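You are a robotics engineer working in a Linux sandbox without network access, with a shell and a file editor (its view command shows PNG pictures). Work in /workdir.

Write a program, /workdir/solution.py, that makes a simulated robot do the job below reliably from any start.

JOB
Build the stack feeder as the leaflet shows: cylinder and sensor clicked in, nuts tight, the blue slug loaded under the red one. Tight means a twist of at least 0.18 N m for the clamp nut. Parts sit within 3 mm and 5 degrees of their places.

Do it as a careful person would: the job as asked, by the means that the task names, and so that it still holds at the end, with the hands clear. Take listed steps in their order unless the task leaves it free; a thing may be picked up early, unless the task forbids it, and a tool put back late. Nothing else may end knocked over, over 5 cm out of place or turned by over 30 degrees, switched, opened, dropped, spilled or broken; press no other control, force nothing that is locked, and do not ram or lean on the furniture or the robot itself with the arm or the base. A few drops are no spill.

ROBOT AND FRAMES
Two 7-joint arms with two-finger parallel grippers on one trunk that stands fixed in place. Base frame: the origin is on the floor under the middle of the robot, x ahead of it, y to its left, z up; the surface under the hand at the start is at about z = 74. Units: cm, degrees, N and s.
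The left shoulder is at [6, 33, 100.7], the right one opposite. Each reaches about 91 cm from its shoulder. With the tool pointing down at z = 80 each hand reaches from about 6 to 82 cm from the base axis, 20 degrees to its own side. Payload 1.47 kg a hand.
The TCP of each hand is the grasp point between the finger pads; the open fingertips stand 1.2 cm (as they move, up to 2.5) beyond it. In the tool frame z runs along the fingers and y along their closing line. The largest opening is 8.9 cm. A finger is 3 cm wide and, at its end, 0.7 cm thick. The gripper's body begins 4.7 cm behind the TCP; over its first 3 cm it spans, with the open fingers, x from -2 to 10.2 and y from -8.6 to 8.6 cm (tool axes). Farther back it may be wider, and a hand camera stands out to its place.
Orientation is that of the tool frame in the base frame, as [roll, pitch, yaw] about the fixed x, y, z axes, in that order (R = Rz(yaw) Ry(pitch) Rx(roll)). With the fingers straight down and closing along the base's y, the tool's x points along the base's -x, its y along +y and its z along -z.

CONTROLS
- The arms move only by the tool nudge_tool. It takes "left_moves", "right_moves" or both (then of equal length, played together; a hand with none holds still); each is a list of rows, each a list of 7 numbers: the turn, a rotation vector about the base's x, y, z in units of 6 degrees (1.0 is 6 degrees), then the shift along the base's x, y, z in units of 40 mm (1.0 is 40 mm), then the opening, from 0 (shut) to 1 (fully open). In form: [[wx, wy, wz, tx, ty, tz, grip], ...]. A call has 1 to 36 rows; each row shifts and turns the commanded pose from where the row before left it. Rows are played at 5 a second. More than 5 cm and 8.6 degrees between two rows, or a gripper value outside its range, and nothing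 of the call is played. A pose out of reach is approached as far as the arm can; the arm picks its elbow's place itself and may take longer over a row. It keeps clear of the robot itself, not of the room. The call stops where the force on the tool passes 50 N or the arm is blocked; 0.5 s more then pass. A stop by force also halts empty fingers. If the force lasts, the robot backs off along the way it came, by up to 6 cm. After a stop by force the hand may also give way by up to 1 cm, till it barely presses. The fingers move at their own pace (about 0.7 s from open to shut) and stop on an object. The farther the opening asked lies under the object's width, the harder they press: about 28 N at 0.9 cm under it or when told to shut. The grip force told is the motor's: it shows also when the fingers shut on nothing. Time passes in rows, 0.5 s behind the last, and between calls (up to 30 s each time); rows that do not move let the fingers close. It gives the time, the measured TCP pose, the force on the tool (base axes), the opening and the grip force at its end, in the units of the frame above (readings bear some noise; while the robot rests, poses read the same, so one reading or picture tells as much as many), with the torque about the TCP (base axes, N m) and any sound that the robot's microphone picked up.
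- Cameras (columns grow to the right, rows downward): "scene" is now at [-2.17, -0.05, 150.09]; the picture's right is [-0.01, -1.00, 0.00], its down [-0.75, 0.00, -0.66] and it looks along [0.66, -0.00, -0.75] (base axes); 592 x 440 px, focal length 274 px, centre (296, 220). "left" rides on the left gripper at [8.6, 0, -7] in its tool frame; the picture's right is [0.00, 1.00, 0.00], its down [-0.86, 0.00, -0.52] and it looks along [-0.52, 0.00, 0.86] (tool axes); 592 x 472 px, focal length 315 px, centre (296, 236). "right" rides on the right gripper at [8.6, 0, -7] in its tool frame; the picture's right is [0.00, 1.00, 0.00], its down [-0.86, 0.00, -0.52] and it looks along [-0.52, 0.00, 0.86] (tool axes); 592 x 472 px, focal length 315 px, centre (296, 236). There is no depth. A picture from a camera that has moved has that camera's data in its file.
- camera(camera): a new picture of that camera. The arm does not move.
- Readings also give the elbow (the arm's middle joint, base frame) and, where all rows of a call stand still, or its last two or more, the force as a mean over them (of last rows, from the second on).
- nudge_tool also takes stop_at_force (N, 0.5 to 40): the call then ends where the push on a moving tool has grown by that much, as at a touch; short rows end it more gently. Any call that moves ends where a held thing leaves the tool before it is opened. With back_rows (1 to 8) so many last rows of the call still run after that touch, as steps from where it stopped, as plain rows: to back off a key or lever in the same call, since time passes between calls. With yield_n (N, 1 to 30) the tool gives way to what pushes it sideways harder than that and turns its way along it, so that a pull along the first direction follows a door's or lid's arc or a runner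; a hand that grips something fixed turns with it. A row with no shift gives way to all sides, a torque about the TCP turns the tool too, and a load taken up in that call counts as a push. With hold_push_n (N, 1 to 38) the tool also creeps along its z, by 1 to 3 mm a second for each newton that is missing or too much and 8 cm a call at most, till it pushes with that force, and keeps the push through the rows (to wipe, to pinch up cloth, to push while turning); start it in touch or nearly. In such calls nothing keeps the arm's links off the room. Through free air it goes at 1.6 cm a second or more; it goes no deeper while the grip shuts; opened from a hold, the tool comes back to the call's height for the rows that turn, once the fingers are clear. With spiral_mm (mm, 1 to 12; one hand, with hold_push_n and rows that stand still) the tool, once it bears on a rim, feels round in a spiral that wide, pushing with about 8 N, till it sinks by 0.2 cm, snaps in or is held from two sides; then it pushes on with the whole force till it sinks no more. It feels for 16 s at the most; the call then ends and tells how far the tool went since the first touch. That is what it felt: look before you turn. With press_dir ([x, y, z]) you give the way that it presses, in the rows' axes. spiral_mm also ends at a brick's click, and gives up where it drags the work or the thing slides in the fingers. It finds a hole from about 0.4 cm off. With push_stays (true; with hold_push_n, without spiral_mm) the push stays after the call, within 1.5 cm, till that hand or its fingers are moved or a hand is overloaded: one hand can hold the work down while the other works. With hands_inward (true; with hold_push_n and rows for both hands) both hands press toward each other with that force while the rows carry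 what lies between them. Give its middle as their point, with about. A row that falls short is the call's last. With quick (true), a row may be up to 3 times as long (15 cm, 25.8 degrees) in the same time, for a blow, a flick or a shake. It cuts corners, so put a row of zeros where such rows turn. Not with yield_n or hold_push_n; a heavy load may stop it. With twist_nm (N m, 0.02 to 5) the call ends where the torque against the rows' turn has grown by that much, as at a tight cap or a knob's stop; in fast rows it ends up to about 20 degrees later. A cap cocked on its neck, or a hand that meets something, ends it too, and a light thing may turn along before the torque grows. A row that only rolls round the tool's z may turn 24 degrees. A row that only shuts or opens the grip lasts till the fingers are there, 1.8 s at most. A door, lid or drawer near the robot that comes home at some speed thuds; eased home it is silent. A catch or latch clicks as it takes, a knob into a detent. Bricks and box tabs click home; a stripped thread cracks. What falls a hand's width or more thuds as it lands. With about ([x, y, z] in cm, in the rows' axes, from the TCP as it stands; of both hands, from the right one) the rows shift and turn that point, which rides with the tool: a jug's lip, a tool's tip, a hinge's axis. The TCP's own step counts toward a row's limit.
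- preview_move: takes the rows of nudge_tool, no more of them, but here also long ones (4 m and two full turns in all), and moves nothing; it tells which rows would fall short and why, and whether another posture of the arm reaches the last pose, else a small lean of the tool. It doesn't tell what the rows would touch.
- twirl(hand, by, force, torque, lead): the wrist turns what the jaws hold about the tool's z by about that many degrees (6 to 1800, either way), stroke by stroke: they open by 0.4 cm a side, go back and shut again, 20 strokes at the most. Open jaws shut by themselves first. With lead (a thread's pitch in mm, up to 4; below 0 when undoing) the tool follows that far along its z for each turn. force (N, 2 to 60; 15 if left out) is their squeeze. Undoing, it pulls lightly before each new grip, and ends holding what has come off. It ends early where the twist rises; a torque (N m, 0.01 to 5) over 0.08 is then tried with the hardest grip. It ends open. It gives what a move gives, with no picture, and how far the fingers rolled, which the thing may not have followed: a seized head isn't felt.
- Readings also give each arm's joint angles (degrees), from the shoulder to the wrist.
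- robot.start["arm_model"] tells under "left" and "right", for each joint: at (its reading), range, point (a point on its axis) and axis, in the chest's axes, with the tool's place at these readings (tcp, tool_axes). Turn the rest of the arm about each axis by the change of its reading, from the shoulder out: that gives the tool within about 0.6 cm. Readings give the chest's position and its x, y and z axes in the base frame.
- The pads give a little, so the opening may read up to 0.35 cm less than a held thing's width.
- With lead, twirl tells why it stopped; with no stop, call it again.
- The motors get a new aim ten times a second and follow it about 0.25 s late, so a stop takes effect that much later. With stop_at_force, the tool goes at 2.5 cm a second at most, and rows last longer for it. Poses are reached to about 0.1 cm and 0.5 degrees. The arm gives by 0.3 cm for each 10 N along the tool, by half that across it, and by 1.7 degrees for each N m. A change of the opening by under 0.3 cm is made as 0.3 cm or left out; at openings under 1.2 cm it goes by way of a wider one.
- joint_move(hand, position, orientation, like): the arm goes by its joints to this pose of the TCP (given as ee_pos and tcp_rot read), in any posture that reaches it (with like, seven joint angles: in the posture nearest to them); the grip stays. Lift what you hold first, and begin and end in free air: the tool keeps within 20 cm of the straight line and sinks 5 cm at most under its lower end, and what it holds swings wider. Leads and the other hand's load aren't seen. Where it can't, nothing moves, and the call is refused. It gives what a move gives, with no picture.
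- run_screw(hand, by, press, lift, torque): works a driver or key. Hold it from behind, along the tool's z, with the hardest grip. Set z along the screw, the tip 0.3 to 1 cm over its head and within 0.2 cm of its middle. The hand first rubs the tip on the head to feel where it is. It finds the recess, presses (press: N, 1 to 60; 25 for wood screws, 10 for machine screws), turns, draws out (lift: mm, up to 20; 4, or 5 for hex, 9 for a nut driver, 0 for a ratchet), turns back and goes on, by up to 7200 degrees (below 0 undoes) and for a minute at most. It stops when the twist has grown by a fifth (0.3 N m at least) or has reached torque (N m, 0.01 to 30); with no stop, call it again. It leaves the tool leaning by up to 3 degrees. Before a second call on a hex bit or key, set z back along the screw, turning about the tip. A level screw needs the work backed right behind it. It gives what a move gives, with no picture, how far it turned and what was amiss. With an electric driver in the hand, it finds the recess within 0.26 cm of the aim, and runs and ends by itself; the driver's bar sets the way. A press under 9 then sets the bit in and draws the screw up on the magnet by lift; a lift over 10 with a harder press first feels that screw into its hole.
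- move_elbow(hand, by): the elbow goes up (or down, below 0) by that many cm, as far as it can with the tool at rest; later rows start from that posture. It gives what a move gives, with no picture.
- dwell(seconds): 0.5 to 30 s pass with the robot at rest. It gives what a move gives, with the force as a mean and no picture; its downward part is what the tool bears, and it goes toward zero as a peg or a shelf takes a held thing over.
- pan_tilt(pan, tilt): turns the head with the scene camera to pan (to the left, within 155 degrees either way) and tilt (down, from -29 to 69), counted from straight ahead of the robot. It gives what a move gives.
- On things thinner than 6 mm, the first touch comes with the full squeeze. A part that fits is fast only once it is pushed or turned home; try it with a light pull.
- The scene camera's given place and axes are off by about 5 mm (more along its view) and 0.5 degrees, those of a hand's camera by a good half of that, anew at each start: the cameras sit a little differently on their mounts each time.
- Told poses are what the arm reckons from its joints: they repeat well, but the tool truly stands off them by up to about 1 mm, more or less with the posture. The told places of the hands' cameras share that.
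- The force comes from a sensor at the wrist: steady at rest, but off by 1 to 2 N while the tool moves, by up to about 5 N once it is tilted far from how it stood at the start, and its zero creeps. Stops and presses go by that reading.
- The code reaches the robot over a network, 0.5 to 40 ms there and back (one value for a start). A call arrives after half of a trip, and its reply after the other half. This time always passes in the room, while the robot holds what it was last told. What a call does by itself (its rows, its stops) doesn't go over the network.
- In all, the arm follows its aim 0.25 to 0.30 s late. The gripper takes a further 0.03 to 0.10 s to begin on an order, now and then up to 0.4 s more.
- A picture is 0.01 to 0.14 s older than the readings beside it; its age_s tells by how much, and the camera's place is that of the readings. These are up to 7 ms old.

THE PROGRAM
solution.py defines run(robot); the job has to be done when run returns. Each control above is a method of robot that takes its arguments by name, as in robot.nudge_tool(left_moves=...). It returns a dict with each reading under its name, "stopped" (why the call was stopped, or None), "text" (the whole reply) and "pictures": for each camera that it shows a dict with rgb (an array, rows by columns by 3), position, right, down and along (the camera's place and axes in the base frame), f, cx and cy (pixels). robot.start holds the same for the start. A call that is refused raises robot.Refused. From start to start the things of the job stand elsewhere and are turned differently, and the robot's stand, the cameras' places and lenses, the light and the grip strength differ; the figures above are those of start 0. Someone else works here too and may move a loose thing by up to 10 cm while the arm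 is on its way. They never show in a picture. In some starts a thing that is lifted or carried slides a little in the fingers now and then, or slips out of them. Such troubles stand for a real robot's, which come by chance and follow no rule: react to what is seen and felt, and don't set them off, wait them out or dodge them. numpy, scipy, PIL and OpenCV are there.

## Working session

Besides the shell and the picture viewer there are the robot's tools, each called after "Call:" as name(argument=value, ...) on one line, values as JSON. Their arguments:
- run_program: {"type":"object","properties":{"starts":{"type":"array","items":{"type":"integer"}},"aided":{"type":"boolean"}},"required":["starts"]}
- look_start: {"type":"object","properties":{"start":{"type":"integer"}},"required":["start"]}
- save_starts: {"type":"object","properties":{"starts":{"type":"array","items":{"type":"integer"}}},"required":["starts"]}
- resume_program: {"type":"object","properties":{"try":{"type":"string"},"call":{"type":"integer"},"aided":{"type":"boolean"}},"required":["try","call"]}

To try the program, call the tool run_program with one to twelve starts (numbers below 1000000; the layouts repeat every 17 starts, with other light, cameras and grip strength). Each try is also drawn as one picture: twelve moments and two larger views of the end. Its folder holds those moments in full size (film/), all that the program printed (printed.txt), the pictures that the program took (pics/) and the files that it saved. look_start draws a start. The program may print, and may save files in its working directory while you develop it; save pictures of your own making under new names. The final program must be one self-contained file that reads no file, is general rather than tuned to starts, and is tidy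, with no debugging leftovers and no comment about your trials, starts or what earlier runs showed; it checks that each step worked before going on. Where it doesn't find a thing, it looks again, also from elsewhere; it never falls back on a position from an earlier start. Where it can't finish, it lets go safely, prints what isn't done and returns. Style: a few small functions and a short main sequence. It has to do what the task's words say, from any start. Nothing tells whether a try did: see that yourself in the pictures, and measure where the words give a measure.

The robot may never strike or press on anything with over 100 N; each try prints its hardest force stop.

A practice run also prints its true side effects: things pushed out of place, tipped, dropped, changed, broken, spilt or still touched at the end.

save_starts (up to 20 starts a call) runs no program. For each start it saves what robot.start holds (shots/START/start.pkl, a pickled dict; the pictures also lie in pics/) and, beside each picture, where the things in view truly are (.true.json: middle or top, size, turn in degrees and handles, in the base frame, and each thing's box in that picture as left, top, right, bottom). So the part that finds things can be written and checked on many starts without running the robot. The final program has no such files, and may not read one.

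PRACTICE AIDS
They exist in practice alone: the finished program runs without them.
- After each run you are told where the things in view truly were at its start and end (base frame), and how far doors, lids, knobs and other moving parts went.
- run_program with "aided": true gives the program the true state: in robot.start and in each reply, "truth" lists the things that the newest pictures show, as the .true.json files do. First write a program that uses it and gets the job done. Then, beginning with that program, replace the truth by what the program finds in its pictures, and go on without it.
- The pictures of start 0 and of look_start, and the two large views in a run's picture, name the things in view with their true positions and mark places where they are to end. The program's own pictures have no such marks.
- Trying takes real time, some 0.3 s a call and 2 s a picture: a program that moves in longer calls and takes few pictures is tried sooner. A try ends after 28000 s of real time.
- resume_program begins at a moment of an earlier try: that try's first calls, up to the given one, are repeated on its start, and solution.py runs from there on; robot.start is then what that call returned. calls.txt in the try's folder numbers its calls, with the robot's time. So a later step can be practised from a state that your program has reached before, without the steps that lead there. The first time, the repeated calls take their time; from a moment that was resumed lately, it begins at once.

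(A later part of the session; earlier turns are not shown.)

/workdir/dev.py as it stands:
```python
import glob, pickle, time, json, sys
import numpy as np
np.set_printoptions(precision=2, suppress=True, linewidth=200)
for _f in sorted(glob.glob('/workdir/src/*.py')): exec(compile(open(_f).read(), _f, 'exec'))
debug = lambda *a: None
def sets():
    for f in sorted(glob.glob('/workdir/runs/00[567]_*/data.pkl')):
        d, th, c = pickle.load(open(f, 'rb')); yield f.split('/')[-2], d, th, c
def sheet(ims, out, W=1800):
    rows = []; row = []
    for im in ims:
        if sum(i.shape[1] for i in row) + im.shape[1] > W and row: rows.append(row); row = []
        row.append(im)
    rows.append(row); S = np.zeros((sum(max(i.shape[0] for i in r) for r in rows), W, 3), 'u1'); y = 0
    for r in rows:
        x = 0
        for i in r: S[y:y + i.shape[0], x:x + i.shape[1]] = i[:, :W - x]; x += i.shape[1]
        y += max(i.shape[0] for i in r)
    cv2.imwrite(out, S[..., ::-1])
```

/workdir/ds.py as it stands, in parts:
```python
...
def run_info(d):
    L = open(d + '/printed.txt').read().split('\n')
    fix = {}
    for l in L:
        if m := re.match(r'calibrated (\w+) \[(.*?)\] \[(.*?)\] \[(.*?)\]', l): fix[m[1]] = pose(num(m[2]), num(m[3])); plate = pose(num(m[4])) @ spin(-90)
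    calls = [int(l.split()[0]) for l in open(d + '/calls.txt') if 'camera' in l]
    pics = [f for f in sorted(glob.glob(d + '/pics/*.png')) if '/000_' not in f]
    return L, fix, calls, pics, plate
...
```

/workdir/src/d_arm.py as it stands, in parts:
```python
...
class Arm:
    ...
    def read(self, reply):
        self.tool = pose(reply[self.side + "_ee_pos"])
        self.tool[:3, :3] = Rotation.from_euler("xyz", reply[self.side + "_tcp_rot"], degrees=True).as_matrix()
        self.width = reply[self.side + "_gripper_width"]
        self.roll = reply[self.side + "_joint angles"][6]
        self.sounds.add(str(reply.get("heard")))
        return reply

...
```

```bash
cd /workdir; python sum.py 040 | cut -c1-170; for d in runs/040_*; do echo $d $(grep outlet $d/printed.txt | tail -1 | cut -c1-24) $(grep "in tube" $d/printed.txt | tail -1) $(grep -c "torque asked" $d/printed.txt) $(grep -c snap $d/printed.txt); done
```

```text
runs/040_start100 plans 11
  cylinder  pressed [ 0.07 -0.01 0.16]
  tube      pressed [ 0.06 0.02 -0.04]
  red slug The stack feeder is built.
runs/040_start101 plans 14
  cylinder  before grasp [ 0.13 -0.17 -0. ] [-0. -0. -0.9] 0.09 truth [-2.64 -5.19 0.02] tilt 0/0
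  cylinder TROUBLE it has been moved [111]
  cylinder recognised cylinder [53.18 17.52 76.13] [48.96 12.03 75.3 ] [-0. 0. 31.] 0.76 [0.43 0.29]
  sensor    in hand [-0.02 -0.03 -0.06] [-0. 0.3 -0. ] 0.6 SLID [ 0.21 -0.06 -0.31] [-0. 0.1 -0. ] 0.73 truth [-0.22 -0.05 -0.3 ] tilt 0/0
  sensor    pressed [0.23 0.05 0.44]
  bridge    pressed [ 0.02 0.05 -0.02]
  far nut  plan far nut right False 2.6 pick lean [-0. 0. 0.] 203.0 place lean [ 0. -0. 0.] 206.0 [51.8 -2.2 74. ] [ 0. 0. -60.]
  far nut   in hand [-0.11 -0.06 -0.12] [-0. 0. -0.] 0.4 SLID [ 0.05 -0.06 -0.37] [-0. 0.1 -0. ] 0.58 truth [ 0. -0.03 -0.06] tilt 0/0
  far nut   pressed [ 0.12 -0.02 0.74]
  red slug The stack feeder is built.
runs/040_start102 plans 12
  tube      sits [ 0.03 -0.02 -0.04] [ 0.1 -0.1 -0. ] 0.81 [0.38 0.39]
  red slug The stack feeder is built.
runs/040_start103 plans 12
  cylinder  pressed [0.02 0.16 0.42]
  cylinder  in hand [ 0.05 0.03 -0.11] [-2.1 -1. -0. ] 0.48 truth [ 0.15 -0.13 -0.1 ] tilt 5/2
  tube      in hand [ 0.06 -0.04 0.07] [ 0. -0.1 0. ] 0.57 SLID [ 0.1 -0.04 0.47] [-0. 0.1 0. ] 0.79 truth [ 0. -0.12 0.01] tilt 0/0
  blue slu  outlet 0.4 0.102
  blue slu  outlet 0.38 0.099
  red slug  outlet 0.34 0.087
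  red slug  pushed [ 0.16 -0.03 -0.01]
  red slug  pushed [ 0.1 -0.01 -0.08]
  red slug  pushed [ 0.08 0.01 -0.09]
  red slug  pushed [ 0.08 0.01 -0.09]
  red slug The stack feeder is built.
runs/040_start104 plans 13
  sensor    pressed [ 0.08 -0. 0.25]
  bridge    pressed [ 0.04 0.06 -0.01]
  far nut   pressed [0.01 0.03 0.57]
  blue slu  before grasp [ 0.03 0.08 -0. ] [-0. 0. 0.] 0.04 truth [-0.2 8.16 -0.05] tilt 0/0
  blue slu TROUBLE it has been moved [436]
  red slug The stack feeder is built.
runs/040_start105 plans 11
  bridge    pressed [ 0.06 0.04 -0.04]
  red slug The stack feeder is built.
runs/040_start106 plans 12
  cylinder  in hand [0.14 0.08 0.04] [ 0.7 -0.4 -0.1] 0.45 truth [ 0.08 -0.07 0.14] tilt 28/29
  cylinder  pressed [0.03 0.03 0.46]
  red slug TROUBLE stopped in row 9 (right hand): the held thing left the tool
  red slug recognised red slug [ 45.63 -22.21 92.44] [ 43.6 -25.67 76.01] [-21. 88. 21.] 0.19 [0.06 0.13]
  red slug The stack feeder is built.
runs/040_start107 plans 11
  sensor    in hand [0.05 0.13 0.09] [ 0. -0.2 0. ] 0.61 SLID [ 0.26 0.15 -0.06] [0. 0. 0.] 0.82 truth [-0.16 0.1 -0.05] tilt 0/0
  sensor    pressed [ 0.12 -0.02 0.23]
  red slug The stack feeder is built.
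runs/040_start108 plans 12
  pusher    pressed [-0.02 0.04 0. ]
  tube      pressed [ 0.16 0.04 -0.03]
  blue slu  outlet 0.28 0.074
  blue slu  outlet 0.22 0.077
  red slug  outlet 0.38 0.07
  red slug  pushed [ 0.2 0.02 -0.02]
  red slug  pushed [ 0.19 0.02 -0.02]
  red slug  pushed [ 0.15 0.01 -0.05]
  red slug  pushed [ 0.15 0.01 -0.05]
  red slug The stack feeder is built.
runs/040_start109 plans 12
  far nut   before grasp [ 0.06 -0.02 -0. ] [ 0. 0. -0.] 0.04 truth [ 5.42 -0.53 -0.01] tilt 0/0
  far nut  TROUBLE it has been moved [307]
  red slug The stack feeder is built.
runs/040_start110 plans 12
  bridge    pressed [ 0. 0.02 -0.04]
  red slug The stack feeder is built.
runs/040_start111 plans 12
  sensor   TROUBLE stopped in row 11 (left hand): the held thing left the tool
  sensor   recognised sensor [46.83 1. 79.37] [49.16 3.96 74.84] [ 61. -81. -81.] 0.6 [0.65 0.7 ]
  bridge    pressed [ 0.04 -0.06 -0.08]
  tube      in hand [-0.02 -0. 0.06] [-0. -0.3 -0. ] 0.54 SLID [-0.18 0. 0.56] [-0. -0.3 -0. ] 0.73 truth [0. 0. 0.08] tilt 2/0
  tube      pressed [ 0.08 0.01 -0.1 ]
  red slug The stack feeder is built.
runs/040_start100 outlet -0.06 0.067 [0. in tube [-0.1 -0.07 -0.51] 0.99 [0.88 0.52 0.56] 2 2
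runs/040_start101 outlet -0.02 0.07 [0.3 in tube [-0.13 0.19 -0.53] 0.98 [0.9 0.52 0.55] 2 2
runs/040_start102 outlet -0.06 0.079 [0. in tube [-0.14 0.08 -0.37] 0.94 [0.77 0.36 0.41] 2 2
runs/040_start103 outlet -0.14 0.074 [0. in tube [ 0.1 0.08 -0.52] 0.99 [0.9 0.52 0.56] 2 2
runs/040_start104 outlet -0.04 0.123 [0. in tube [ 0.07 0.01 -0.46] 0.95 [0.81 0.4 0.44] 2 2
runs/040_start105 outlet -0.2 0.074 [0.2 in tube [-0.02 0.07 -0.55] 0.99 [0.91 0.55 0.58] 2 2
runs/040_start106 outlet 0.08 0.098 [0.3 in tube [ 0.08 -0.02 -0.48] 0.96 [0.88 0.5 0.53] 2 2
runs/040_start107 outlet 0.04 0.093 [0.2 in tube [-0.04 0.21 -0.43] 0.9 [0.76 0.34 0.39] 2 2
runs/040_start108 outlet 0.02 0.064 [0.2 in tube [-0. 0.11 -0.42] 0.99 [0.91 0.55 0.58] 2 2
runs/040_start109 outlet -0.1 0.095 [0.2 in tube [-0.01 0.08 -0.56] 0.94 [0.83 0.41 0.45] 2 2
runs/040_start110 outlet -0.2 0.063 [0.2 in tube [ 0.13 -0.07 -0.56] 0.99 [0.94 0.55 0.58] 2 2
runs/040_start111 outlet 0.04 0.054 [0.2 in tube [ 0.02 0.07 -0.5 ] 0.98 [0.89 0.49 0.54] 2 2
```

```bash
cd /workdir && mkdir -p build && cat src/*.py | grep -v '#D$' > build/final.py && wc -l build/final.py && awk 'length > 120 {print FILENAME": "FNR": "length}' build/final.py; python -m pyflakes build/final.py 2>&1 | head; cat > lint.py <<'EOF'
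import ast, sys, collections
src = open('build/final.py').read(); tree = ast.parse(src)
loads = collections.Counter(n.id for n in ast.walk(tree) if isinstance(n, ast.Name) and isinstance(n.ctx, ast.Load))
attrs = collections.Counter(n.attr for n in ast.walk(tree) if isinstance(n, ast.Attribute) and isinstance(n.ctx, ast.Load))
for n in ast.walk(tree):
    if isinstance(n, (ast.FunctionDef, ast.ClassDef)) and not loads[n.name] and not attrs[n.name] and not n.name.startswith('__'): print('unused def', n.name)
    if isinstance(n, (ast.Import, ast.ImportFrom)):
        for a in n.names:
            if not loads[a.asname or a.name]: print('unused import', a.name)
    if isinstance(n, ast.FunctionDef):
        l = {m.id for m in ast.walk(n) if isinstance(m, ast.Name) and isinstance(m.ctx, ast.Load)}
        s = {m.id for m in ast.walk(n) if isinstance(m, ast.Name) and isinstance(m.ctx, ast.Store)} | {a.arg for a in n.args.args}
        for v in s - l:
            if not v.startswith('_'): print('unused var', n.name, v)
        if n.end_lineno - n.lineno > 21: print('long', n.name, n.end_lineno - n.lineno + 1)
    if isinstance(n, ast.Attribute) and isinstance(n.ctx, ast.Store) and not attrs[n.attr]: print('unused attr', n.attr)
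for n in tree.body:
    if isinstance(n, ast.Assign):
        for m in ast.walk(n):
            if isinstance(m, ast.Name) and isinstance(m.ctx, ast.Store) and not loads[m.id]: print('unused global', m.id)
print(sum(isinstance(n, ast.FunctionDef) for n in ast.walk(tree)), 'functions')
EOF
python lint.py; grep -n "print\|debug\|COUNT" build/final.py
```

```text
1326 build/final.py
python3.13: No module named pyflakes
long adjust 24
long plan 29
unused def run
133 functions
689:def footprints(picture, colour, levels, known):
709:    patches = (footprints(picture, part.colour, [level], known) & ~bare).astype("u1")
726:        seen = np.max([footprints(picture, colour, levels, [*known, *without]) * np.float32(top)
1322:        print("The stack feeder is built.")
1324:        print(f"Not done: {', '.join(part.name for part in remaining)}. With the {remaining[0].name}: {trouble}.")
```

View /workdir/runs/040_start106/film.png

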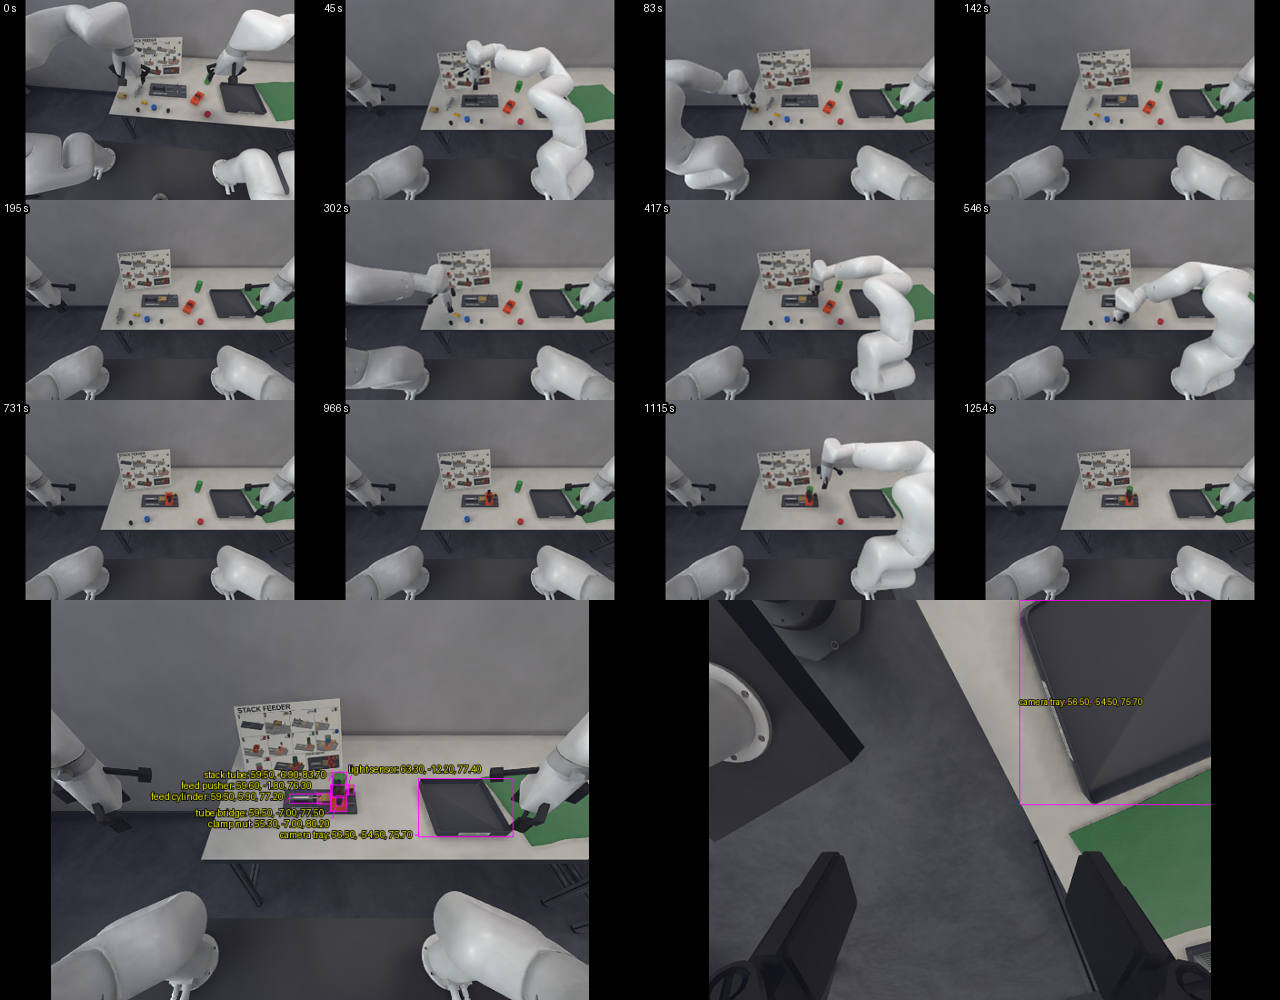

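```bash
cd /workdir && cp build/final.py solution.py && cp build/final.py build/final_v1.py && md5sum solution.py
```

```text
8c00c40a9fa826d972e08b56a83064a7  solution.py
```

Call:
run_program(starts=[112,113,114,115,116,117,118,119,120,121,122,123])

```text
start 112: the program ran to its end; ended at 1542 s after 629 calls; force stops 0; side effects: none; picture: runs/041_start112/film.png
truly, at the start (base frame, cm): feed pusher middle [58.1, 7.3, 75.1], turned -50.0 degrees; tube bridge middle [66.4, -29.7, 76.3], turned 93.0 degrees; stack tube middle [79.7, -32.7, 79.0], turned 131.0 degrees; test slug middle [54.8, -19.8, 75.2], turned 69.0 degrees; test slug middle [55.2, -37.2, 75.2], turned -164.0 degrees; feed cylinder middle [75.5, 25.9, 75.3], turned 101.0 degrees; light sensor middle [66.6, 23.3, 74.8], turned 126.0 degrees; clamp nut middle [70.5, 14.1, 75.5], turned -66.0 degrees; clamp nut middle [60.3, -13.4, 75.5], turned -63.0 degrees; camera tray middle [66.5, -59.5, 75.7], turned -90.0 degrees
truly, at the end (base frame, cm): feed pusher middle [69.5, -6.8, 76.3], turned -90.0 degrees; tube bridge middle [69.5, -12.0, 77.5], turned 90.0 degrees; stack tube middle [69.5, -12.0, 83.7], turned 158.0 degrees; test slug middle [69.4, -11.8, 76.4], turned 90.0 degrees; feed cylinder middle [69.5, 0.9, 77.2], turned -90.0 degrees; light sensor middle [73.3, -17.2, 77.4], turned -90.0 degrees; clamp nut middle [65.3, -12.0, 80.2], turned -108.0 degrees; clamp nut middle [73.7, -12.0, 80.2], turned -80.0 degrees
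The stack feeder is built.

start 113: the program ran to its end; ended at 1322 s after 513 calls; force stops 0; side effects: none; picture: runs/041_start113/film.png
truly, at the start (base frame, cm): feed pusher middle [72.1, 30.0, 75.1], turned -100.0 degrees; tube bridge middle [53.9, -20.8, 76.3], turned -139.0 degrees; stack tube middle [62.0, -34.9, 79.0], turned 171.0 degrees; test slug middle [46.0, 12.6, 75.2], turned -38.0 degrees; test slug middle [47.4, -33.3, 75.2], turned 36.0 degrees; feed cylinder middle [57.5, 18.6, 75.3], turned -144.0 degrees; light sensor middle [52.2, -6.6, 74.8], turned -33.0 degrees; clamp nut middle [75.1, 7.7, 75.5], turned -117.0 degrees; clamp nut middle [78.5, -20.1, 75.5], turned 155.0 degrees; camera tray middle [61.5, -54.5, 75.7], turned -90.0 degrees
truly, at the end (base frame, cm): feed pusher middle [64.5, -1.9, 76.3], turned -90.0 degrees; tube bridge middle [64.5, -7.0, 77.5], turned -90.0 degrees; stack tube middle [64.4, -7.0, 83.7], turned -170.0 degrees; test slug middle [64.5, -7.0, 76.4], turned -51.0 degrees; test slug middle [64.4, -7.1, 78.9], turned 56.0 degrees; feed cylinder middle [64.5, 5.9, 77.2], turned -90.0 degrees; light sensor middle [68.3, -12.2, 77.4], turned -90.0 degrees; clamp nut middle [60.3, -7.0, 80.2], turned -165.0 degrees; camera tray middle [61.5, -54.5, 75.7], turned -90.0 degrees
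The stack feeder is built.

start 114: the program ran to its end; ended at 1247 s after 479 calls; force stops 0; side effects: none; picture: runs/041_start114/film.png
truly, at the start (base frame, cm): feed pusher middle [48.8, 10.4, 75.1], turned -99.0 degrees; tube bridge middle [68.1, -30.1, 76.3], turned 148.0 degrees; stack tube middle [46.2, -15.7, 79.0], turned 154.0 degrees; test slug middle [55.9, -30.1, 75.2], turned 116.0 degrees; test slug middle [77.5, -7.9, 75.2], turned 148.0 degrees; feed cylinder middle [50.7, 31.8, 75.3], turned 15.0 degrees; light sensor middle [61.5, 35.7, 74.8], turned -49.0 degrees; clamp nut middle [45.4, 1.1, 75.5], turned 60.0 degrees; clamp nut middle [48.6, -25.0, 75.5], turned -126.0 degrees
truly, at the end (base frame, cm): feed pusher middle [64.5, -1.8, 76.3], turned -90.0 degrees; tube bridge middle [64.5, -6.9, 77.5], turned 90.0 degrees; stack tube middle [64.5, -6.9, 83.7], turned 153.0 degrees; test slug middle [64.5, -7.1, 76.4], turned 128.0 degrees; test slug middle [64.5, -6.9, 78.9], turned 121.0 degrees; feed cylinder middle [64.5, 5.9, 77.2], turned -90.0 degrees; light sensor middle [68.3, -12.2, 77.4], turned -89.0 degrees; clamp nut middle [68.7, -7.0, 80.2], turned 15.0 degrees; clamp nut middle [60.3, -7.0, 80.2], turned -82.0 degrees; camera tray middle [61.5, -54.5, 75.7], turned -90.0 degrees
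The stack feeder is built.

start 115: the program ran to its end; ended at 1251 s after 495 calls; force stops 0; side effects: none; picture: runs/041_start115/film.png
truly, at the start (base frame, cm): feed pusher middle [46.6, 17.6, 75.1], turned -42.0 degrees; tube bridge middle [52.6, -26.3, 76.3], turned -77.0 degrees; stack tube middle [76.3, -34.6, 79.0], turned 77.0 degrees; test slug middle [73.3, -26.6, 75.2], turned -178.0 degrees; test slug middle [76.7, -17.1, 75.2], turned -122.0 degrees; feed cylinder middle [58.7, 24.0, 75.3], turned 102.0 degrees; light sensor middle [50.5, -0.6, 74.8], turned 90.0 degrees; clamp nut middle [50.4, -8.3, 75.5], turned 108.0 degrees; clamp nut middle [50.9, 10.6, 75.5], turned -20.0 degrees
truly, at the end (base frame, cm): feed pusher middle [64.5, -1.7, 76.3], turned -90.0 degrees; tube bridge middle [64.6, -7.0, 77.5], turned -90.0 degrees; stack tube middle [64.6, -6.9, 83.7], turned 94.0 degrees; test slug middle [64.6, -7.1, 76.4], turned 173.0 degrees; test slug middle [64.6, -7.1, 78.9], turned -130.0 degrees; feed cylinder middle [64.5, 5.9, 77.2], turned -90.0 degrees; light sensor middle [68.3, -12.2, 77.4], turned -89.0 degrees; clamp nut middle [60.3, -7.0, 80.2], turned 88.0 degrees; clamp nut middle [68.7, -7.0, 80.2], turned -63.0 degrees; camera tray middle [61.5, -54.5, 75.7], turned -90.0 degrees
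The stack feeder is built.

start 116: the program ran to its end; ended at 1361 s after 534 calls; force stops 0; side effects: none; picture: runs/041_start116/film.png
truly, at the start (base frame, cm): feed pusher middle [59.8, 16.0, 75.1], turned -99.0 degrees; tube bridge middle [75.9, -29.7, 76.3], turned 141.0 degrees; stack tube middle [50.5, -34.1, 79.0], turned -13.0 degrees; test slug middle [53.1, -8.0, 75.2], turned 61.0 degrees; test slug middle [75.1, -15.0, 75.2], turned 175.0 degrees; feed cylinder middle [44.2, 26.0, 75.3], turned -91.0 degrees; light sensor middle [55.4, -1.1, 74.8], turned -64.0 degrees; clamp nut middle [59.0, -32.9, 75.5], turned 148.0 degrees; clamp nut middle [53.3, -27.9, 75.5], turned 106.0 degrees
truly, at the end (base frame, cm): feed pusher middle [64.5, -6.8, 76.3], turned -90.0 degrees; tube bridge middle [64.6, -12.0, 77.5], turned 90.0 degrees; stack tube middle [64.6, -12.0, 83.7], turned 0.0 degrees; feed cylinder middle [64.5, 0.9, 77.2], turned -90.0 degrees; light sensor middle [68.3, -17.2, 77.4], turned -90.0 degrees; clamp nut middle [60.3, -12.0, 80.2], turned 46.0 degrees; camera tray middle [61.5, -59.5, 75.7], turned -90.0 degrees
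The stack feeder is built.

start 117: the program ran to its end; ended at 1225 s after 470 calls; force stops 0; side effects: none; picture: runs/041_start117/film.png
truly, at the start (base frame, cm): feed pusher middle [45.8, 25.3, 75.1], turned 152.0 degrees; tube bridge middle [59.2, -18.4, 76.3], turned 106.0 degrees; stack tube middle [75.0, -25.4, 79.0], turned -127.0 degrees; test slug middle [48.2, 2.9, 75.2], turned -170.0 degrees; test slug middle [69.2, -11.2, 75.2], turned -95.0 degrees; feed cylinder middle [55.4, 35.8, 75.3], turned -44.0 degrees; light sensor middle [39.6, 20.2, 74.8], turned -177.0 degrees; clamp nut middle [49.1, -16.5, 75.5], turned 108.0 degrees; clamp nut middle [40.6, -1.3, 75.5], turned -57.0 degrees
truly, at the end (base frame, cm): feed pusher middle [59.5, 3.2, 76.3], turned -90.0 degrees; tube bridge middle [59.5, -2.0, 77.5], turned 90.0 degrees; stack tube middle [59.5, -2.1, 83.7], turned -115.0 degrees; test slug middle [59.6, -2.0, 76.4], turned -179.0 degrees; feed cylinder middle [59.5, 10.9, 77.2], turned -90.0 degrees; light sensor middle [63.3, -7.2, 77.4], turned -91.0 degrees; clamp nut middle [63.7, -2.0, 80.2], turned 90.0 degrees; clamp nut middle [55.3, -2.0, 80.2], turned -89.0 degrees; camera tray middle [56.5, -49.5, 75.7], turned -90.0 degrees
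The stack feeder is built.

start 118: the program ran to its end; ended at 1339 s after 512 calls; force stops 0; side effects: none; picture: runs/041_start118/film.png
truly, at the start (base frame, cm): feed pusher middle [54.3, 15.7, 75.1], turned -86.0 degrees; tube bridge middle [63.2, -24.3, 76.3], turned -117.0 degrees; stack tube middle [59.2, -9.5, 79.0], turned 178.0 degrees; test slug middle [61.3, 25.4, 75.2], turned 0.0 degrees; test slug middle [55.0, 7.0, 75.2], turned 46.0 degrees; feed cylinder middle [61.4, 43.3, 75.3], turned -25.0 degrees; light sensor middle [68.2, 30.0, 74.8], turned 77.0 degrees; clamp nut middle [69.7, -12.3, 75.5], turned 55.0 degrees; clamp nut middle [49.8, -17.5, 75.5], turned 127.0 degrees
truly, at the end (base frame, cm): feed pusher middle [69.5, 8.2, 76.3], turned -90.0 degrees; tube bridge middle [69.6, 3.0, 77.5], turned -90.0 degrees; stack tube middle [69.6, 3.0, 83.7], turned -156.0 degrees; test slug middle [69.5, 3.1, 78.9], turned 47.0 degrees; feed cylinder middle [69.5, 15.9, 77.2], turned -90.0 degrees; light sensor middle [73.3, -2.2, 77.4], turned -90.0 degrees; clamp nut middle [65.3, 3.0, 80.2], turned 32.0 degrees; clamp nut middle [73.7, 3.0, 80.2], turned 128.0 degrees; camera tray middle [66.5, -44.5, 75.7], turned -90.0 degrees
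The stack feeder is built.

start 119: the program ran to its end; ended at 1564 s after 617 calls; force stops 1, the hardest at 50 N; side effects: none; picture: runs/041_start119/film.png
truly, at the start (base frame, cm): feed pusher middle [47.7, 14.4, 75.1], turned 74.0 degrees; tube bridge middle [71.5, -18.1, 76.3], turned 166.0 degrees; stack tube middle [73.9, -1.7, 79.0], turned 131.0 degrees; test slug middle [46.8, 0.7, 75.2], turned -3.0 degrees; test slug middle [54.9, -29.9, 75.2], turned 12.0 degrees; feed cylinder middle [63.0, 33.1, 75.3], turned 179.0 degrees; light sensor middle [53.0, -10.1, 74.8], turned 16.0 degrees; clamp nut middle [52.7, -22.0, 75.5], turned 2.0 degrees; clamp nut middle [53.5, 5.6, 75.5], turned 64.0 degrees
truly, at the end (base frame, cm): feed pusher middle [64.5, 3.2, 76.3], turned -90.0 degrees; tube bridge middle [64.5, -2.0, 77.5], turned 90.0 degrees; stack tube middle [64.6, -2.0, 83.7], turned 120.0 degrees; test slug middle [64.5, -1.8, 76.4], turned -35.0 degrees; test slug middle [64.5, -1.9, 78.9], turned 25.0 degrees; feed cylinder middle [64.5, 10.9, 77.2], turned -90.0 degrees; light sensor middle [68.3, -7.2, 77.4], turned -90.0 degrees; clamp nut middle [60.3, -2.0, 80.2], turned -12.0 degrees; clamp nut middle [68.7, -2.0, 80.2], turned 36.0 degrees; camera tray middle [61.5, -49.5, 75.7], turned -90.0 degrees
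The stack feeder is built.

start 120: the program ran to its end; ended at 1482 s after 606 calls; force stops 0; side effects: none; picture: runs/041_start120/film.png
truly, at the start (base frame, cm): feed pusher middle [52.9, -11.8, 75.1], turned 1.0 degrees; tube bridge middle [59.5, -30.8, 76.3], turned -8.0 degrees; stack tube middle [75.2, -32.6, 79.0], turned 100.0 degrees; test slug middle [51.3, -23.3, 75.2], turned -136.0 degrees; test slug middle [64.4, -16.6, 75.2], turned 42.0 degrees; feed cylinder middle [83.1, 22.1, 75.3], turned -27.0 degrees; light sensor middle [62.3, 29.9, 74.8], turned -59.0 degrees; clamp nut middle [72.8, -26.1, 75.5], turned -19.0 degrees; clamp nut middle [59.1, 9.9, 75.5], turned 67.0 degrees
truly, at the end (base frame, cm): feed pusher middle [69.5, -1.8, 76.3], turned -90.0 degrees; tube bridge middle [69.5, -7.0, 77.5], turned -90.0 degrees; stack tube middle [69.6, -6.9, 83.7], turned 116.0 degrees; test slug middle [69.6, -6.9, 78.9], turned 43.0 degrees; feed cylinder middle [69.5, 5.9, 77.2], turned -90.0 degrees; light sensor middle [73.3, -12.2, 77.4], turned -90.0 degrees; clamp nut middle [65.3, -7.0, 80.2], turned 48.0 degrees; clamp nut middle [73.7, -7.0, 80.2], turned 17.0 degrees; camera tray middle [66.5, -54.5, 75.7], turned -90.0 degrees
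The stack feeder is built.

start 121: the program ran to its end; ended at 1290 s after 505 calls; force stops 0; side effects: none; picture: runs/041_start121/film.png
truly, at the start (base frame, cm): feed pusher middle [50.8, 35.0, 75.1], turned -2.0 degrees; tube bridge middle [69.1, -34.2, 76.3], turned -89.0 degrees; stack tube middle [49.7, -22.4, 79.0], turned -177.0 degrees; test slug middle [47.1, 0.9, 75.2], turned -62.0 degrees; test slug middle [41.5, -23.3, 75.2], turned 24.0 degrees; feed cylinder middle [45.9, 14.3, 75.3], turned 44.0 degrees; light sensor middle [37.5, 24.0, 74.8], turned -176.0 degrees; clamp nut middle [39.6, -6.5, 75.5], turned 35.0 degrees; clamp nut middle [73.1, -16.8, 75.5], turned 35.0 degrees
truly, at the end (base frame, cm): feed pusher middle [59.5, -1.8, 76.3], turned -90.0 degrees; tube bridge middle [59.5, -7.0, 77.5], turned -90.0 degrees; stack tube middle [59.5, -7.0, 83.7], turned -170.0 degrees; test slug middle [59.5, -7.1, 76.4], turned -74.0 degrees; test slug middle [59.6, -7.0, 78.9], turned 36.0 degrees; feed cylinder middle [59.5, 5.9, 77.2], turned -90.0 degrees; light sensor middle [63.3, -12.2, 77.4], turned -90.0 degrees; clamp nut middle [63.7, -7.0, 80.2], turned -2.0 degrees; clamp nut middle [55.3, -7.0, 80.2], turned 27.0 degrees; camera tray middle [56.5, -54.5, 75.7], turned -90.0 degrees
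The stack feeder is built.

start 122: the program ran to its end; ended at 1324 s after 507 calls; force stops 0; side effects: none; picture: runs/041_start122/film.png
truly, at the start (base frame, cm): feed pusher middle [65.6, 21.4, 75.1], turned 85.0 degrees; tube bridge middle [73.4, -23.7, 76.3], turned 139.0 degrees; stack tube middle [61.8, -36.9, 79.0], turned -42.0 degrees; test slug middle [52.9, -23.5, 75.2], turned 108.0 degrees; test slug middle [52.0, -14.8, 75.2], turned -24.0 degrees; feed cylinder middle [50.8, 22.6, 75.3], turned -178.0 degrees; light sensor middle [54.2, 2.4, 74.8], turned -11.0 degrees; clamp nut middle [50.0, 14.0, 75.5], turned -101.0 degrees; clamp nut middle [51.7, -33.8, 75.5], turned 68.0 degrees
truly, at the end (base frame, cm): feed pusher middle [64.5, -6.8, 76.3], turned -90.0 degrees; tube bridge middle [64.5, -12.0, 77.5], turned -91.0 degrees; stack tube middle [64.5, -12.0, 83.7], turned -5.0 degrees; test slug middle [64.5, -11.9, 76.4], turned 124.0 degrees; test slug middle [64.5, -12.1, 78.9], turned -48.0 degrees; feed cylinder middle [64.5, 0.9, 77.2], turned -90.0 degrees; light sensor middle [68.3, -17.2, 77.4], turned -91.0 degrees; clamp nut middle [68.7, -12.0, 80.2], turned -117.0 degrees; clamp nut middle [60.3, -12.0, 80.2], turned 79.0 degrees; camera tray middle [61.5, -59.5, 75.7], turned -90.0 degrees
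The stack feeder is built.

start 123: the program ran to its end; ended at 1287 s after 509 calls; force stops 0; side effects: none; picture: runs/041_start123/film.png
truly, at the start (base frame, cm): feed pusher middle [50.4, 34.8, 75.1], turned 80.0 degrees; tube bridge middle [52.6, -22.0, 76.3], turned -124.0 degrees; stack tube middle [70.8, -31.9, 79.0], turned -166.0 degrees; test slug middle [42.1, 9.2, 75.2], turned -137.0 degrees; test slug middle [40.2, -28.1, 75.2], turned -131.0 degrees; feed cylinder middle [56.0, 23.9, 75.3], turned 168.0 degrees; light sensor middle [46.1, 17.1, 74.8], turned -20.0 degrees; clamp nut middle [38.9, 20.1, 75.5], turned -13.0 degrees; clamp nut middle [40.1, -1.0, 75.5], turned -86.0 degrees; leaflet middle [83.6, 12.1, 87.3], turned -81.0 degrees
truly, at the end (base frame, cm): feed pusher middle [59.5, -1.7, 76.3], turned -90.0 degrees; tube bridge middle [59.5, -6.9, 77.5], turned -90.0 degrees; stack tube middle [59.5, -7.0, 83.7], turned -135.0 degrees; test slug middle [59.6, -7.0, 76.4], turned -171.0 degrees; test slug middle [59.5, -7.0, 78.9], turned -121.0 degrees; feed cylinder middle [59.5, 5.9, 77.2], turned -90.0 degrees; light sensor middle [63.3, -12.2, 77.4], turned -89.0 degrees; clamp nut middle [55.3, -7.0, 80.2], turned -72.0 degrees; camera tray middle [56.5, -54.5, 75.7], turned -90.0 degrees
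The stack feeder is built.
```

```bash
cd /workdir && ls runs/041_start119 | head; cat runs/041_start119/printed.txt; for d in runs/041_*; do echo "== $d"; awk 'NF>4' $d/calls.txt | cut -c1-160 | grep -v "TOUCH$" | head -12; done 2>/dev/null | head -120
```

```text
calls.txt
film
film.png
pics
printed.txt
solution.py
The stack feeder is built.
== runs/041_start112
== runs/041_start113
== runs/041_start114
== runs/041_start115
== runs/041_start116
== runs/041_start117
== runs/041_start118
== runs/041_start119
== runs/041_start120
== runs/041_start121
== runs/041_start122
== runs/041_start123
```

View /workdir/runs/041_start119/film.png

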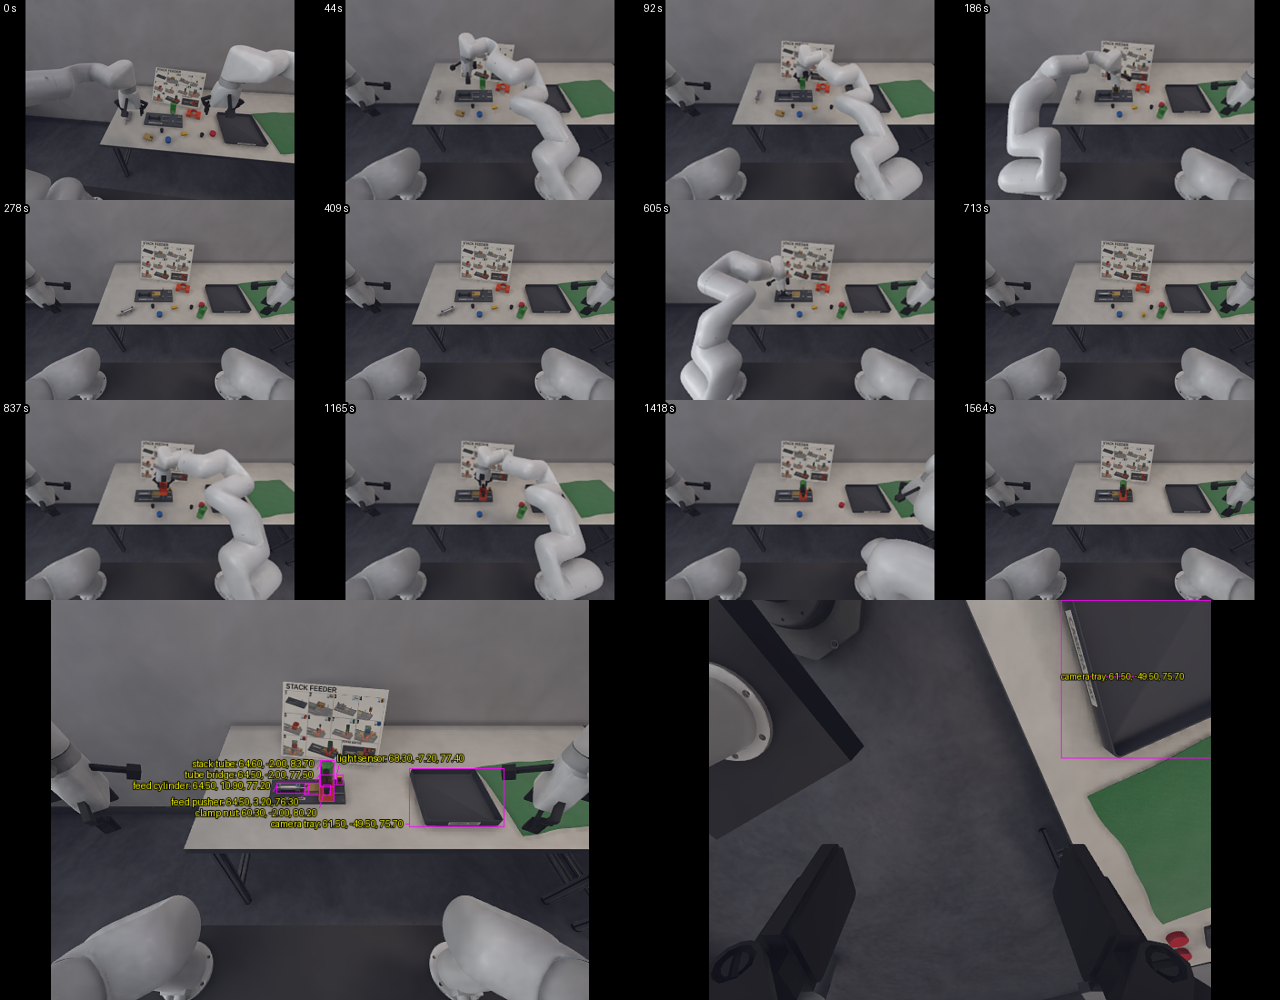

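```bash
cd /workdir && cat > pics.py <<'EOF'
from dev import *
d, a, b = 'runs/' + sys.argv[1], int(sys.argv[2]), int(sys.argv[3])
calls = [l.split() for l in open(d + '/calls.txt') if 'camera' in l]
pics = [f for f in sorted(glob.glob(d + '/pics/*.png')) if '/000_' not in f]
ims = []
for c, f in zip(calls, pics):
    if a <= float(c[1]) <= b:
        im = cv2.resize(cv2.imread(f)[..., ::-1], (296, 236), interpolation=cv2.INTER_AREA).copy()
        cv2.putText(im, f'{c[0]} {c[1]}', (2, 14), 0, 0.5, (255, 255, 0), 1); ims.append(im)
sheet(ims, 'v/a.png', 296 * 6)
EOF
python pics.py 041_start119 220 660
```

```text
(no output)
```

View /workdir/v/a.png

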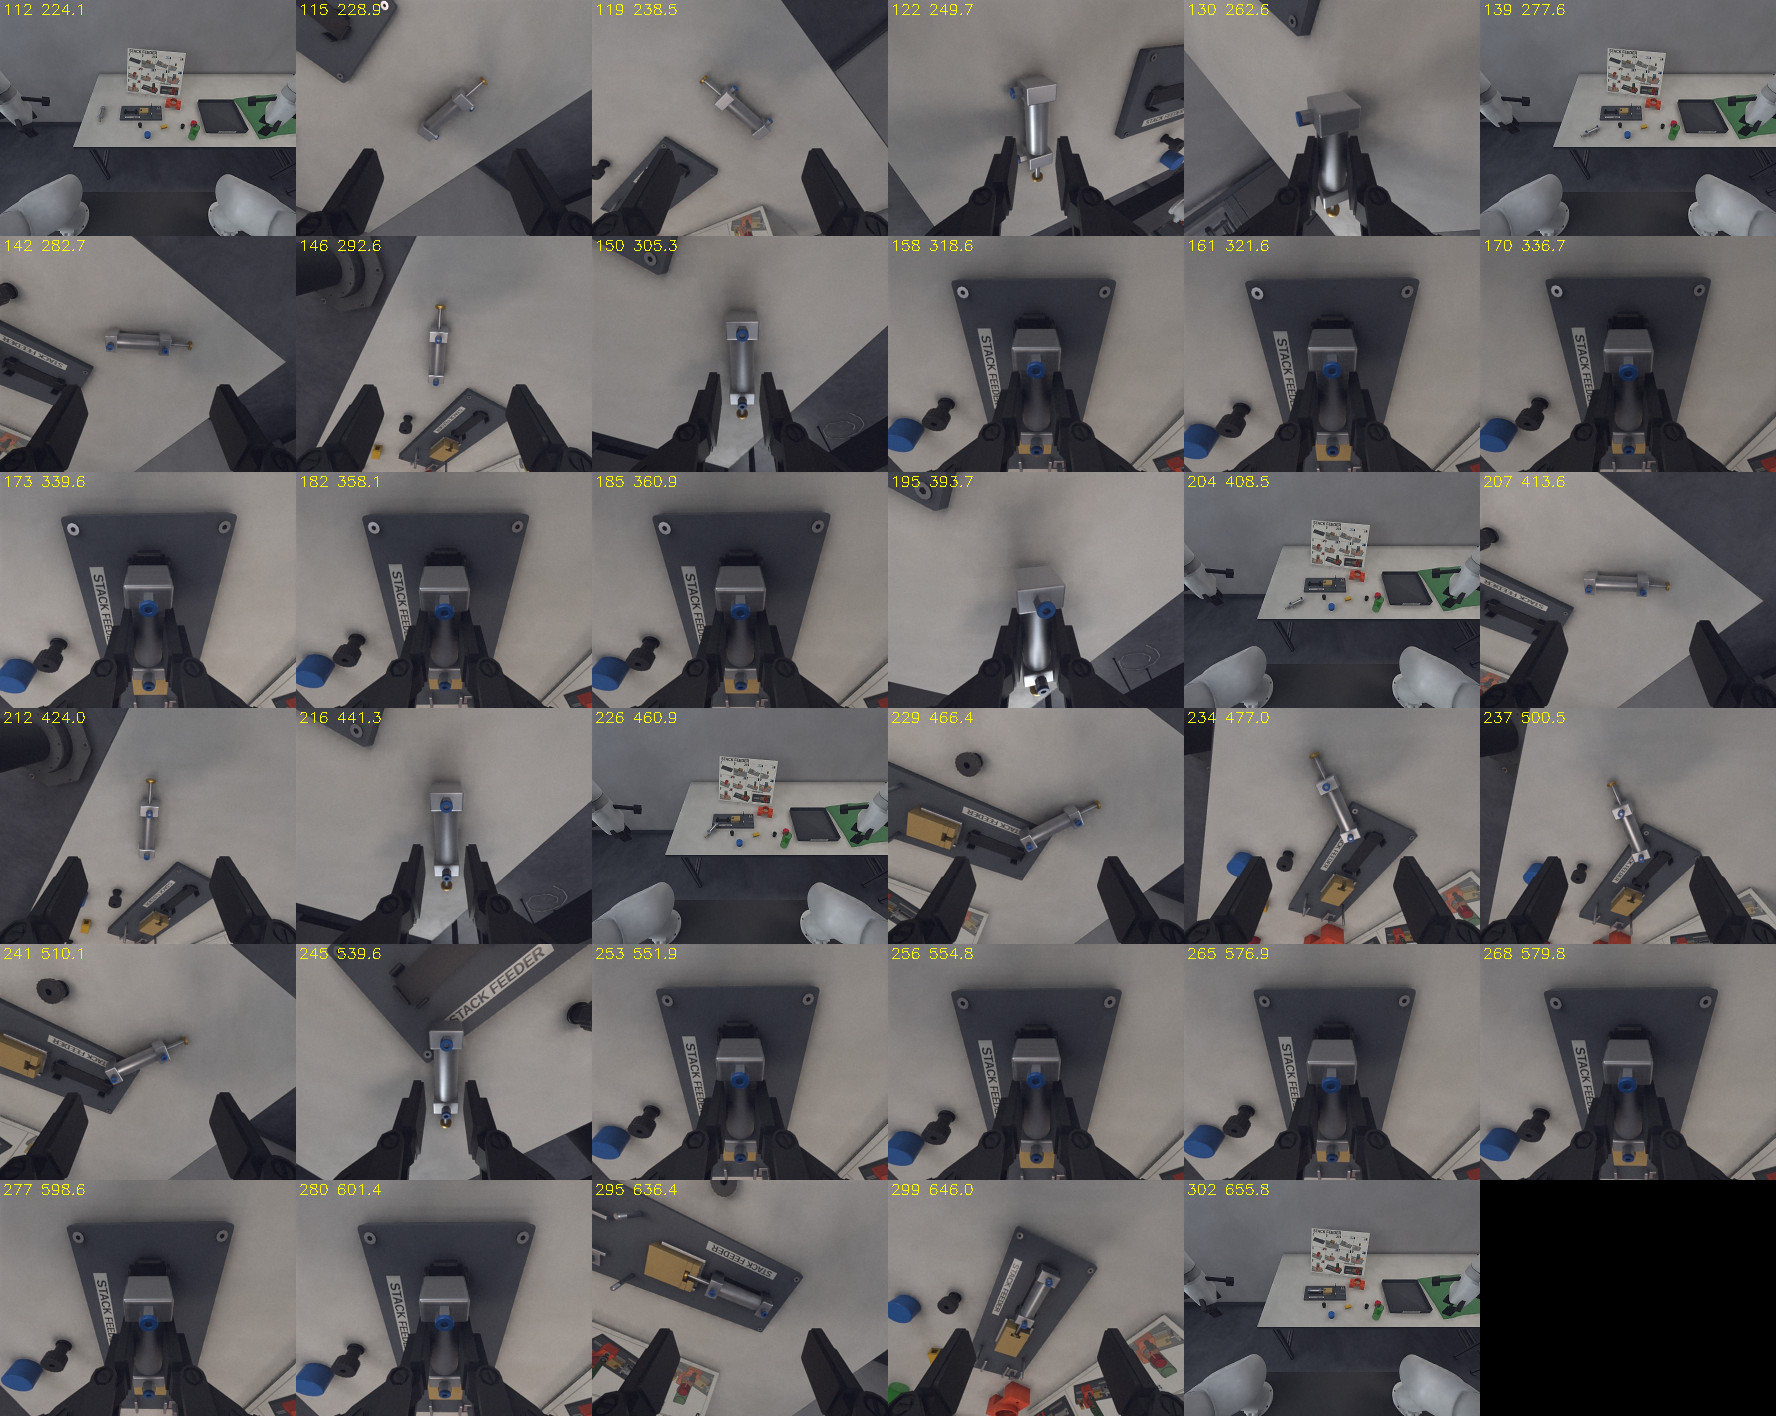

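```bash
cd /workdir && for r in 038_start73 040_start103 040_start106 040_start100 040_start102; do echo "== $r"; sed -n '/===== pusher/,/===== sensor/p' runs/$r/printed.txt | grep -v "joints allow" | awk '/===== cyl/{c=1} /plan cylinder .* True/{p=1} (!c && /sits/) || p' | grep -v "before grasp\|plan \|=====" | cut -c1-330; done
```

```text
== 038_start73
  sits [ 0.03 -0.07  0.02] [-0.1 -0.4  0.4] 0.83 [0.96 0.88]
  gripped 2.2 [-0.12 -0.06  0.  ] [-0.4  0.  -0.2]
  in hand [ 0.11 -0.08 -0.01] [-0.1  0.1 -0.2] 0.62 truth [ 0.11  0.03 -0.03] tilt 1/0
  base [ 0.04 -0.02  0.03] [ 0.   -0.    0.16] 0.81 miss [ 0.16 -0.11 -2.67] [-0.2  0.3 -0.2]
  in hand [0.05 0.01 0.03] [ 0.1  0.1 -0.1] 0.65 truth [0.03 0.01 0.03] tilt 0/0
  base [ 0.04 -0.01 -0.01] [ 0.   -0.    0.16] 0.81 miss [ 0.01 -0.03 -1.96] [-0.3 -0.3 -0.4]
  lowered [0.08 0.03 1.03]
  pressed [0.04 0.02 0.42]
  in hand [-0.02  0.    0.01] [ 0.3  0.7 -0. ] 0.65 truth [0.08 0.01 0.02] tilt 1/1
  base [ 0.03 -0.   -0.01] [ 0.   -0.    0.15] 0.79 miss [-0.02 -0.03 -2.68] [-0.4 -0.4 -0. ]
  in hand [-0.03 -0.02 -0.03] [ 0.1  0.2 -0.1] 0.65 truth [ 0.06 -0.05 -0.02] tilt 1/1
  base [ 0.02 -0.03  0.01] [ 0.   -0.    0.14] 0.81 miss [ 0.04 -0.01 -1.91] [-0.5  0.  -0. ]
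  lowered [ 0.04 -0.04  1.03]
  pressed [-0.06 -0.03 -0.11]
  sits [0.   0.02 0.05] [ 0.1 -0.2 -0. ] 0.74 [0.75 0.84]
== 040_start103
  sits [0.06 0.1  0.01] [ 0.4 -0.5  0.1] 0.78 [0.99 0.97]
  gripped 2.21 [-0.06  0.01  0.05] [0.2 0.  0.1]
  in hand [-0.    0.07 -0.  ] [0.1 0.2 0. ] 0.59 truth [ 0.11 -0.11 -0.01] tilt 0/0
  base [-0.03 -0.01  0.02] [ 0.   -0.    0.15] 0.82 miss [ 0.15 -0.01 -2.56] [ 0.1  0.3 -0.2]
  in hand [-0.01  0.04  0.01] [ 0.   0.1 -0. ] 0.57 truth [ 0.1  -0.11 -0.04] tilt 0/0
  base [-0.05 -0.02  0.02] [ 0.   -0.    0.13] 0.8 miss [ 0.01 -0.02 -1.99] [ 0.1 -0.2  0.3]
  lowered [ 0.04 -0.01  1.01]
  pressed [0.02 0.16 0.42]
  in hand [ 0.05  0.03 -0.11] [-2.1 -1.  -0. ] 0.48 truth [ 0.15 -0.13 -0.1 ] tilt 5/2
  base [-0.05 -0.    0.02] [ 0.   -0.    0.13] 0.81 miss [-0.06  0.04 -2.78] [-1.3 -2.   0.1]
  in hand [ 0.01 -0.04 -0.09] [-0.4 -0.9  0. ] 0.51 truth [ 0.14 -0.06 -0.15] tilt 3/1
  base [-0.04 -0.01  0.05] [ 0.   -0.    0.14] 0.8 miss [ 0.02  0.   -1.97] [-0.6 -0.4  0.1]
  lowered [ 0.02 -0.08  0.47]
  pressed [ 0.05 -0.    0.08]
  sits [-0.    0.02  0.05] [ 0.2 -0.1 -0.2] 0.74 [0.79 0.61]
== 040_start106
  sits [ 0.04 -0.01  0.  ] [ 0.6 -0.6  0.6] 0.8 [0.94 0.99]
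  gripped 2.19 [-0.03  0.07  0.  ] [ 0. -0. -0.]
  in hand [-0.08  0.06 -0.06] [-1.1 -0.  -0.2] 0.55 truth [-0.03 -0.03 -0.09] tilt 0/1
  base [0.05 0.03 0.03] [-0.   -0.    0.48] 0.77 miss [ 0.03  0.07 -2.75] [-0.3  1.1  0.3]
  in hand [-0.04  0.01 -0.02] [ 0.   0.1 -0.1] 0.57 truth [-0.06 -0.03 -0.08] tilt 1/0
  base [0.08 0.02 0.03] [-0.   -0.    0.48] 0.79 miss [-0.05  0.06 -1.93] [ 0.  -0.1 -0.3]
  lowered [0.15 0.   1.2 ]
  pressed [0.03 0.03 0.46]
  in hand [-0.06 -0.02  0.05] [ 0.4  0.7 -0.2] 0.6 truth [-0.11  0.05 -0.04] tilt 1/1
  base [ 0.07 -0.    0.02] [-0.   -0.    0.48] 0.8 miss [ 0.06  0.03 -2.58] [-0.5 -0.4  0.6]
  in hand [ 0.02 -0.    0.03] [-0.  -0.1 -0.1] 0.6 truth [-0.13 -0.   -0.01] tilt 1/0
  base [0.06 0.03 0.01] [-0.   -0.    0.46] 0.76 miss [ 0.05  0.01 -1.95] [-0.   0.1  0. ]
  lowered [ 0.01 -0.04  1.  ]
  pressed [-0.09 -0.05 -0.2 ]
  sits [ 0.04  0.02 -0.  ] [-0.  -0.8 -0.3] 0.73 [0.69 0.76]
== 040_start100
  sits [-0.08 -0.02  0.16] [-0.4 -0.5 -0.4] 0.67 [0.86 0.93]
  gripped 2.21 [-0.03 -0.02  0.04] [ 0.2 -0.1 -0.1]
  in hand [-0.02 -0.08  0.01] [0.9 0.5 0. ] 0.56 truth [-0.12 -0.14 -0.04] tilt 0/1
  base [ 0.05  0.04 -0.01] [ 0.   -0.    0.05] 0.8 miss [-0.01 -0.03 -2.61] [0.6 1.  0. ]
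  in hand [ 0.01  0.   -0.01] [-0.4  0.  -0. ] 0.56 truth [-0.1  -0.03 -0.1 ] tilt 1/0
  base [0.05 0.01 0.03] [ 0.   -0.    0.05] 0.8 miss [ 0.02 -0.06 -1.95] [ 0.1 -0.4  0. ]
  lowered [0.01 0.03 1.  ]
  pressed [ 0.07 -0.01  0.16]
  sits [0.01 0.01 0.05] [ 0.1 -1.2 -0.1] 0.7 [0.75 0.82]
== 040_start102
  sits [0.01 0.08 0.01] [-0.5 -0.1 -0.4] 0.76 [0.92 0.85]
  gripped 2.18 [-0.02 -0.07  0.08] [-0. -0. -0.]
  in hand [-0.03  0.08  0.01] [-0.2 -0.  -0.1] 0.72 truth [-0.09 -0.03 -0.02] tilt 0/0
  base [ 0.07  0.07 -0.01] [-0.   -0.    0.14] 0.84 miss [-0.04  0.12 -2.7 ] [0.2 0.5 0.2]
  in hand [-0.02  0.02 -0.01] [ 0.4 -0.1 -0.1] 0.75 truth [-0.07 -0.05 -0.04] tilt 0/0
  base [ 0.11  0.05 -0.02] [-0.   -0.    0.12] 0.85 miss [ 0.02 -0.03 -1.94] [-0.2 -0.4  0.1]
  lowered [-0.02  0.01  0.59]
  pressed [ 0.03 -0.02 -0.01]
  sits [ 0.04  0.02 -0.01] [-0.2 -0.2 -0.3] 0.75 [0.69 0.77]
```

```bash
cd /workdir && cat src/*.py x_dev.py > solution.py
```

```text
(no output)
```

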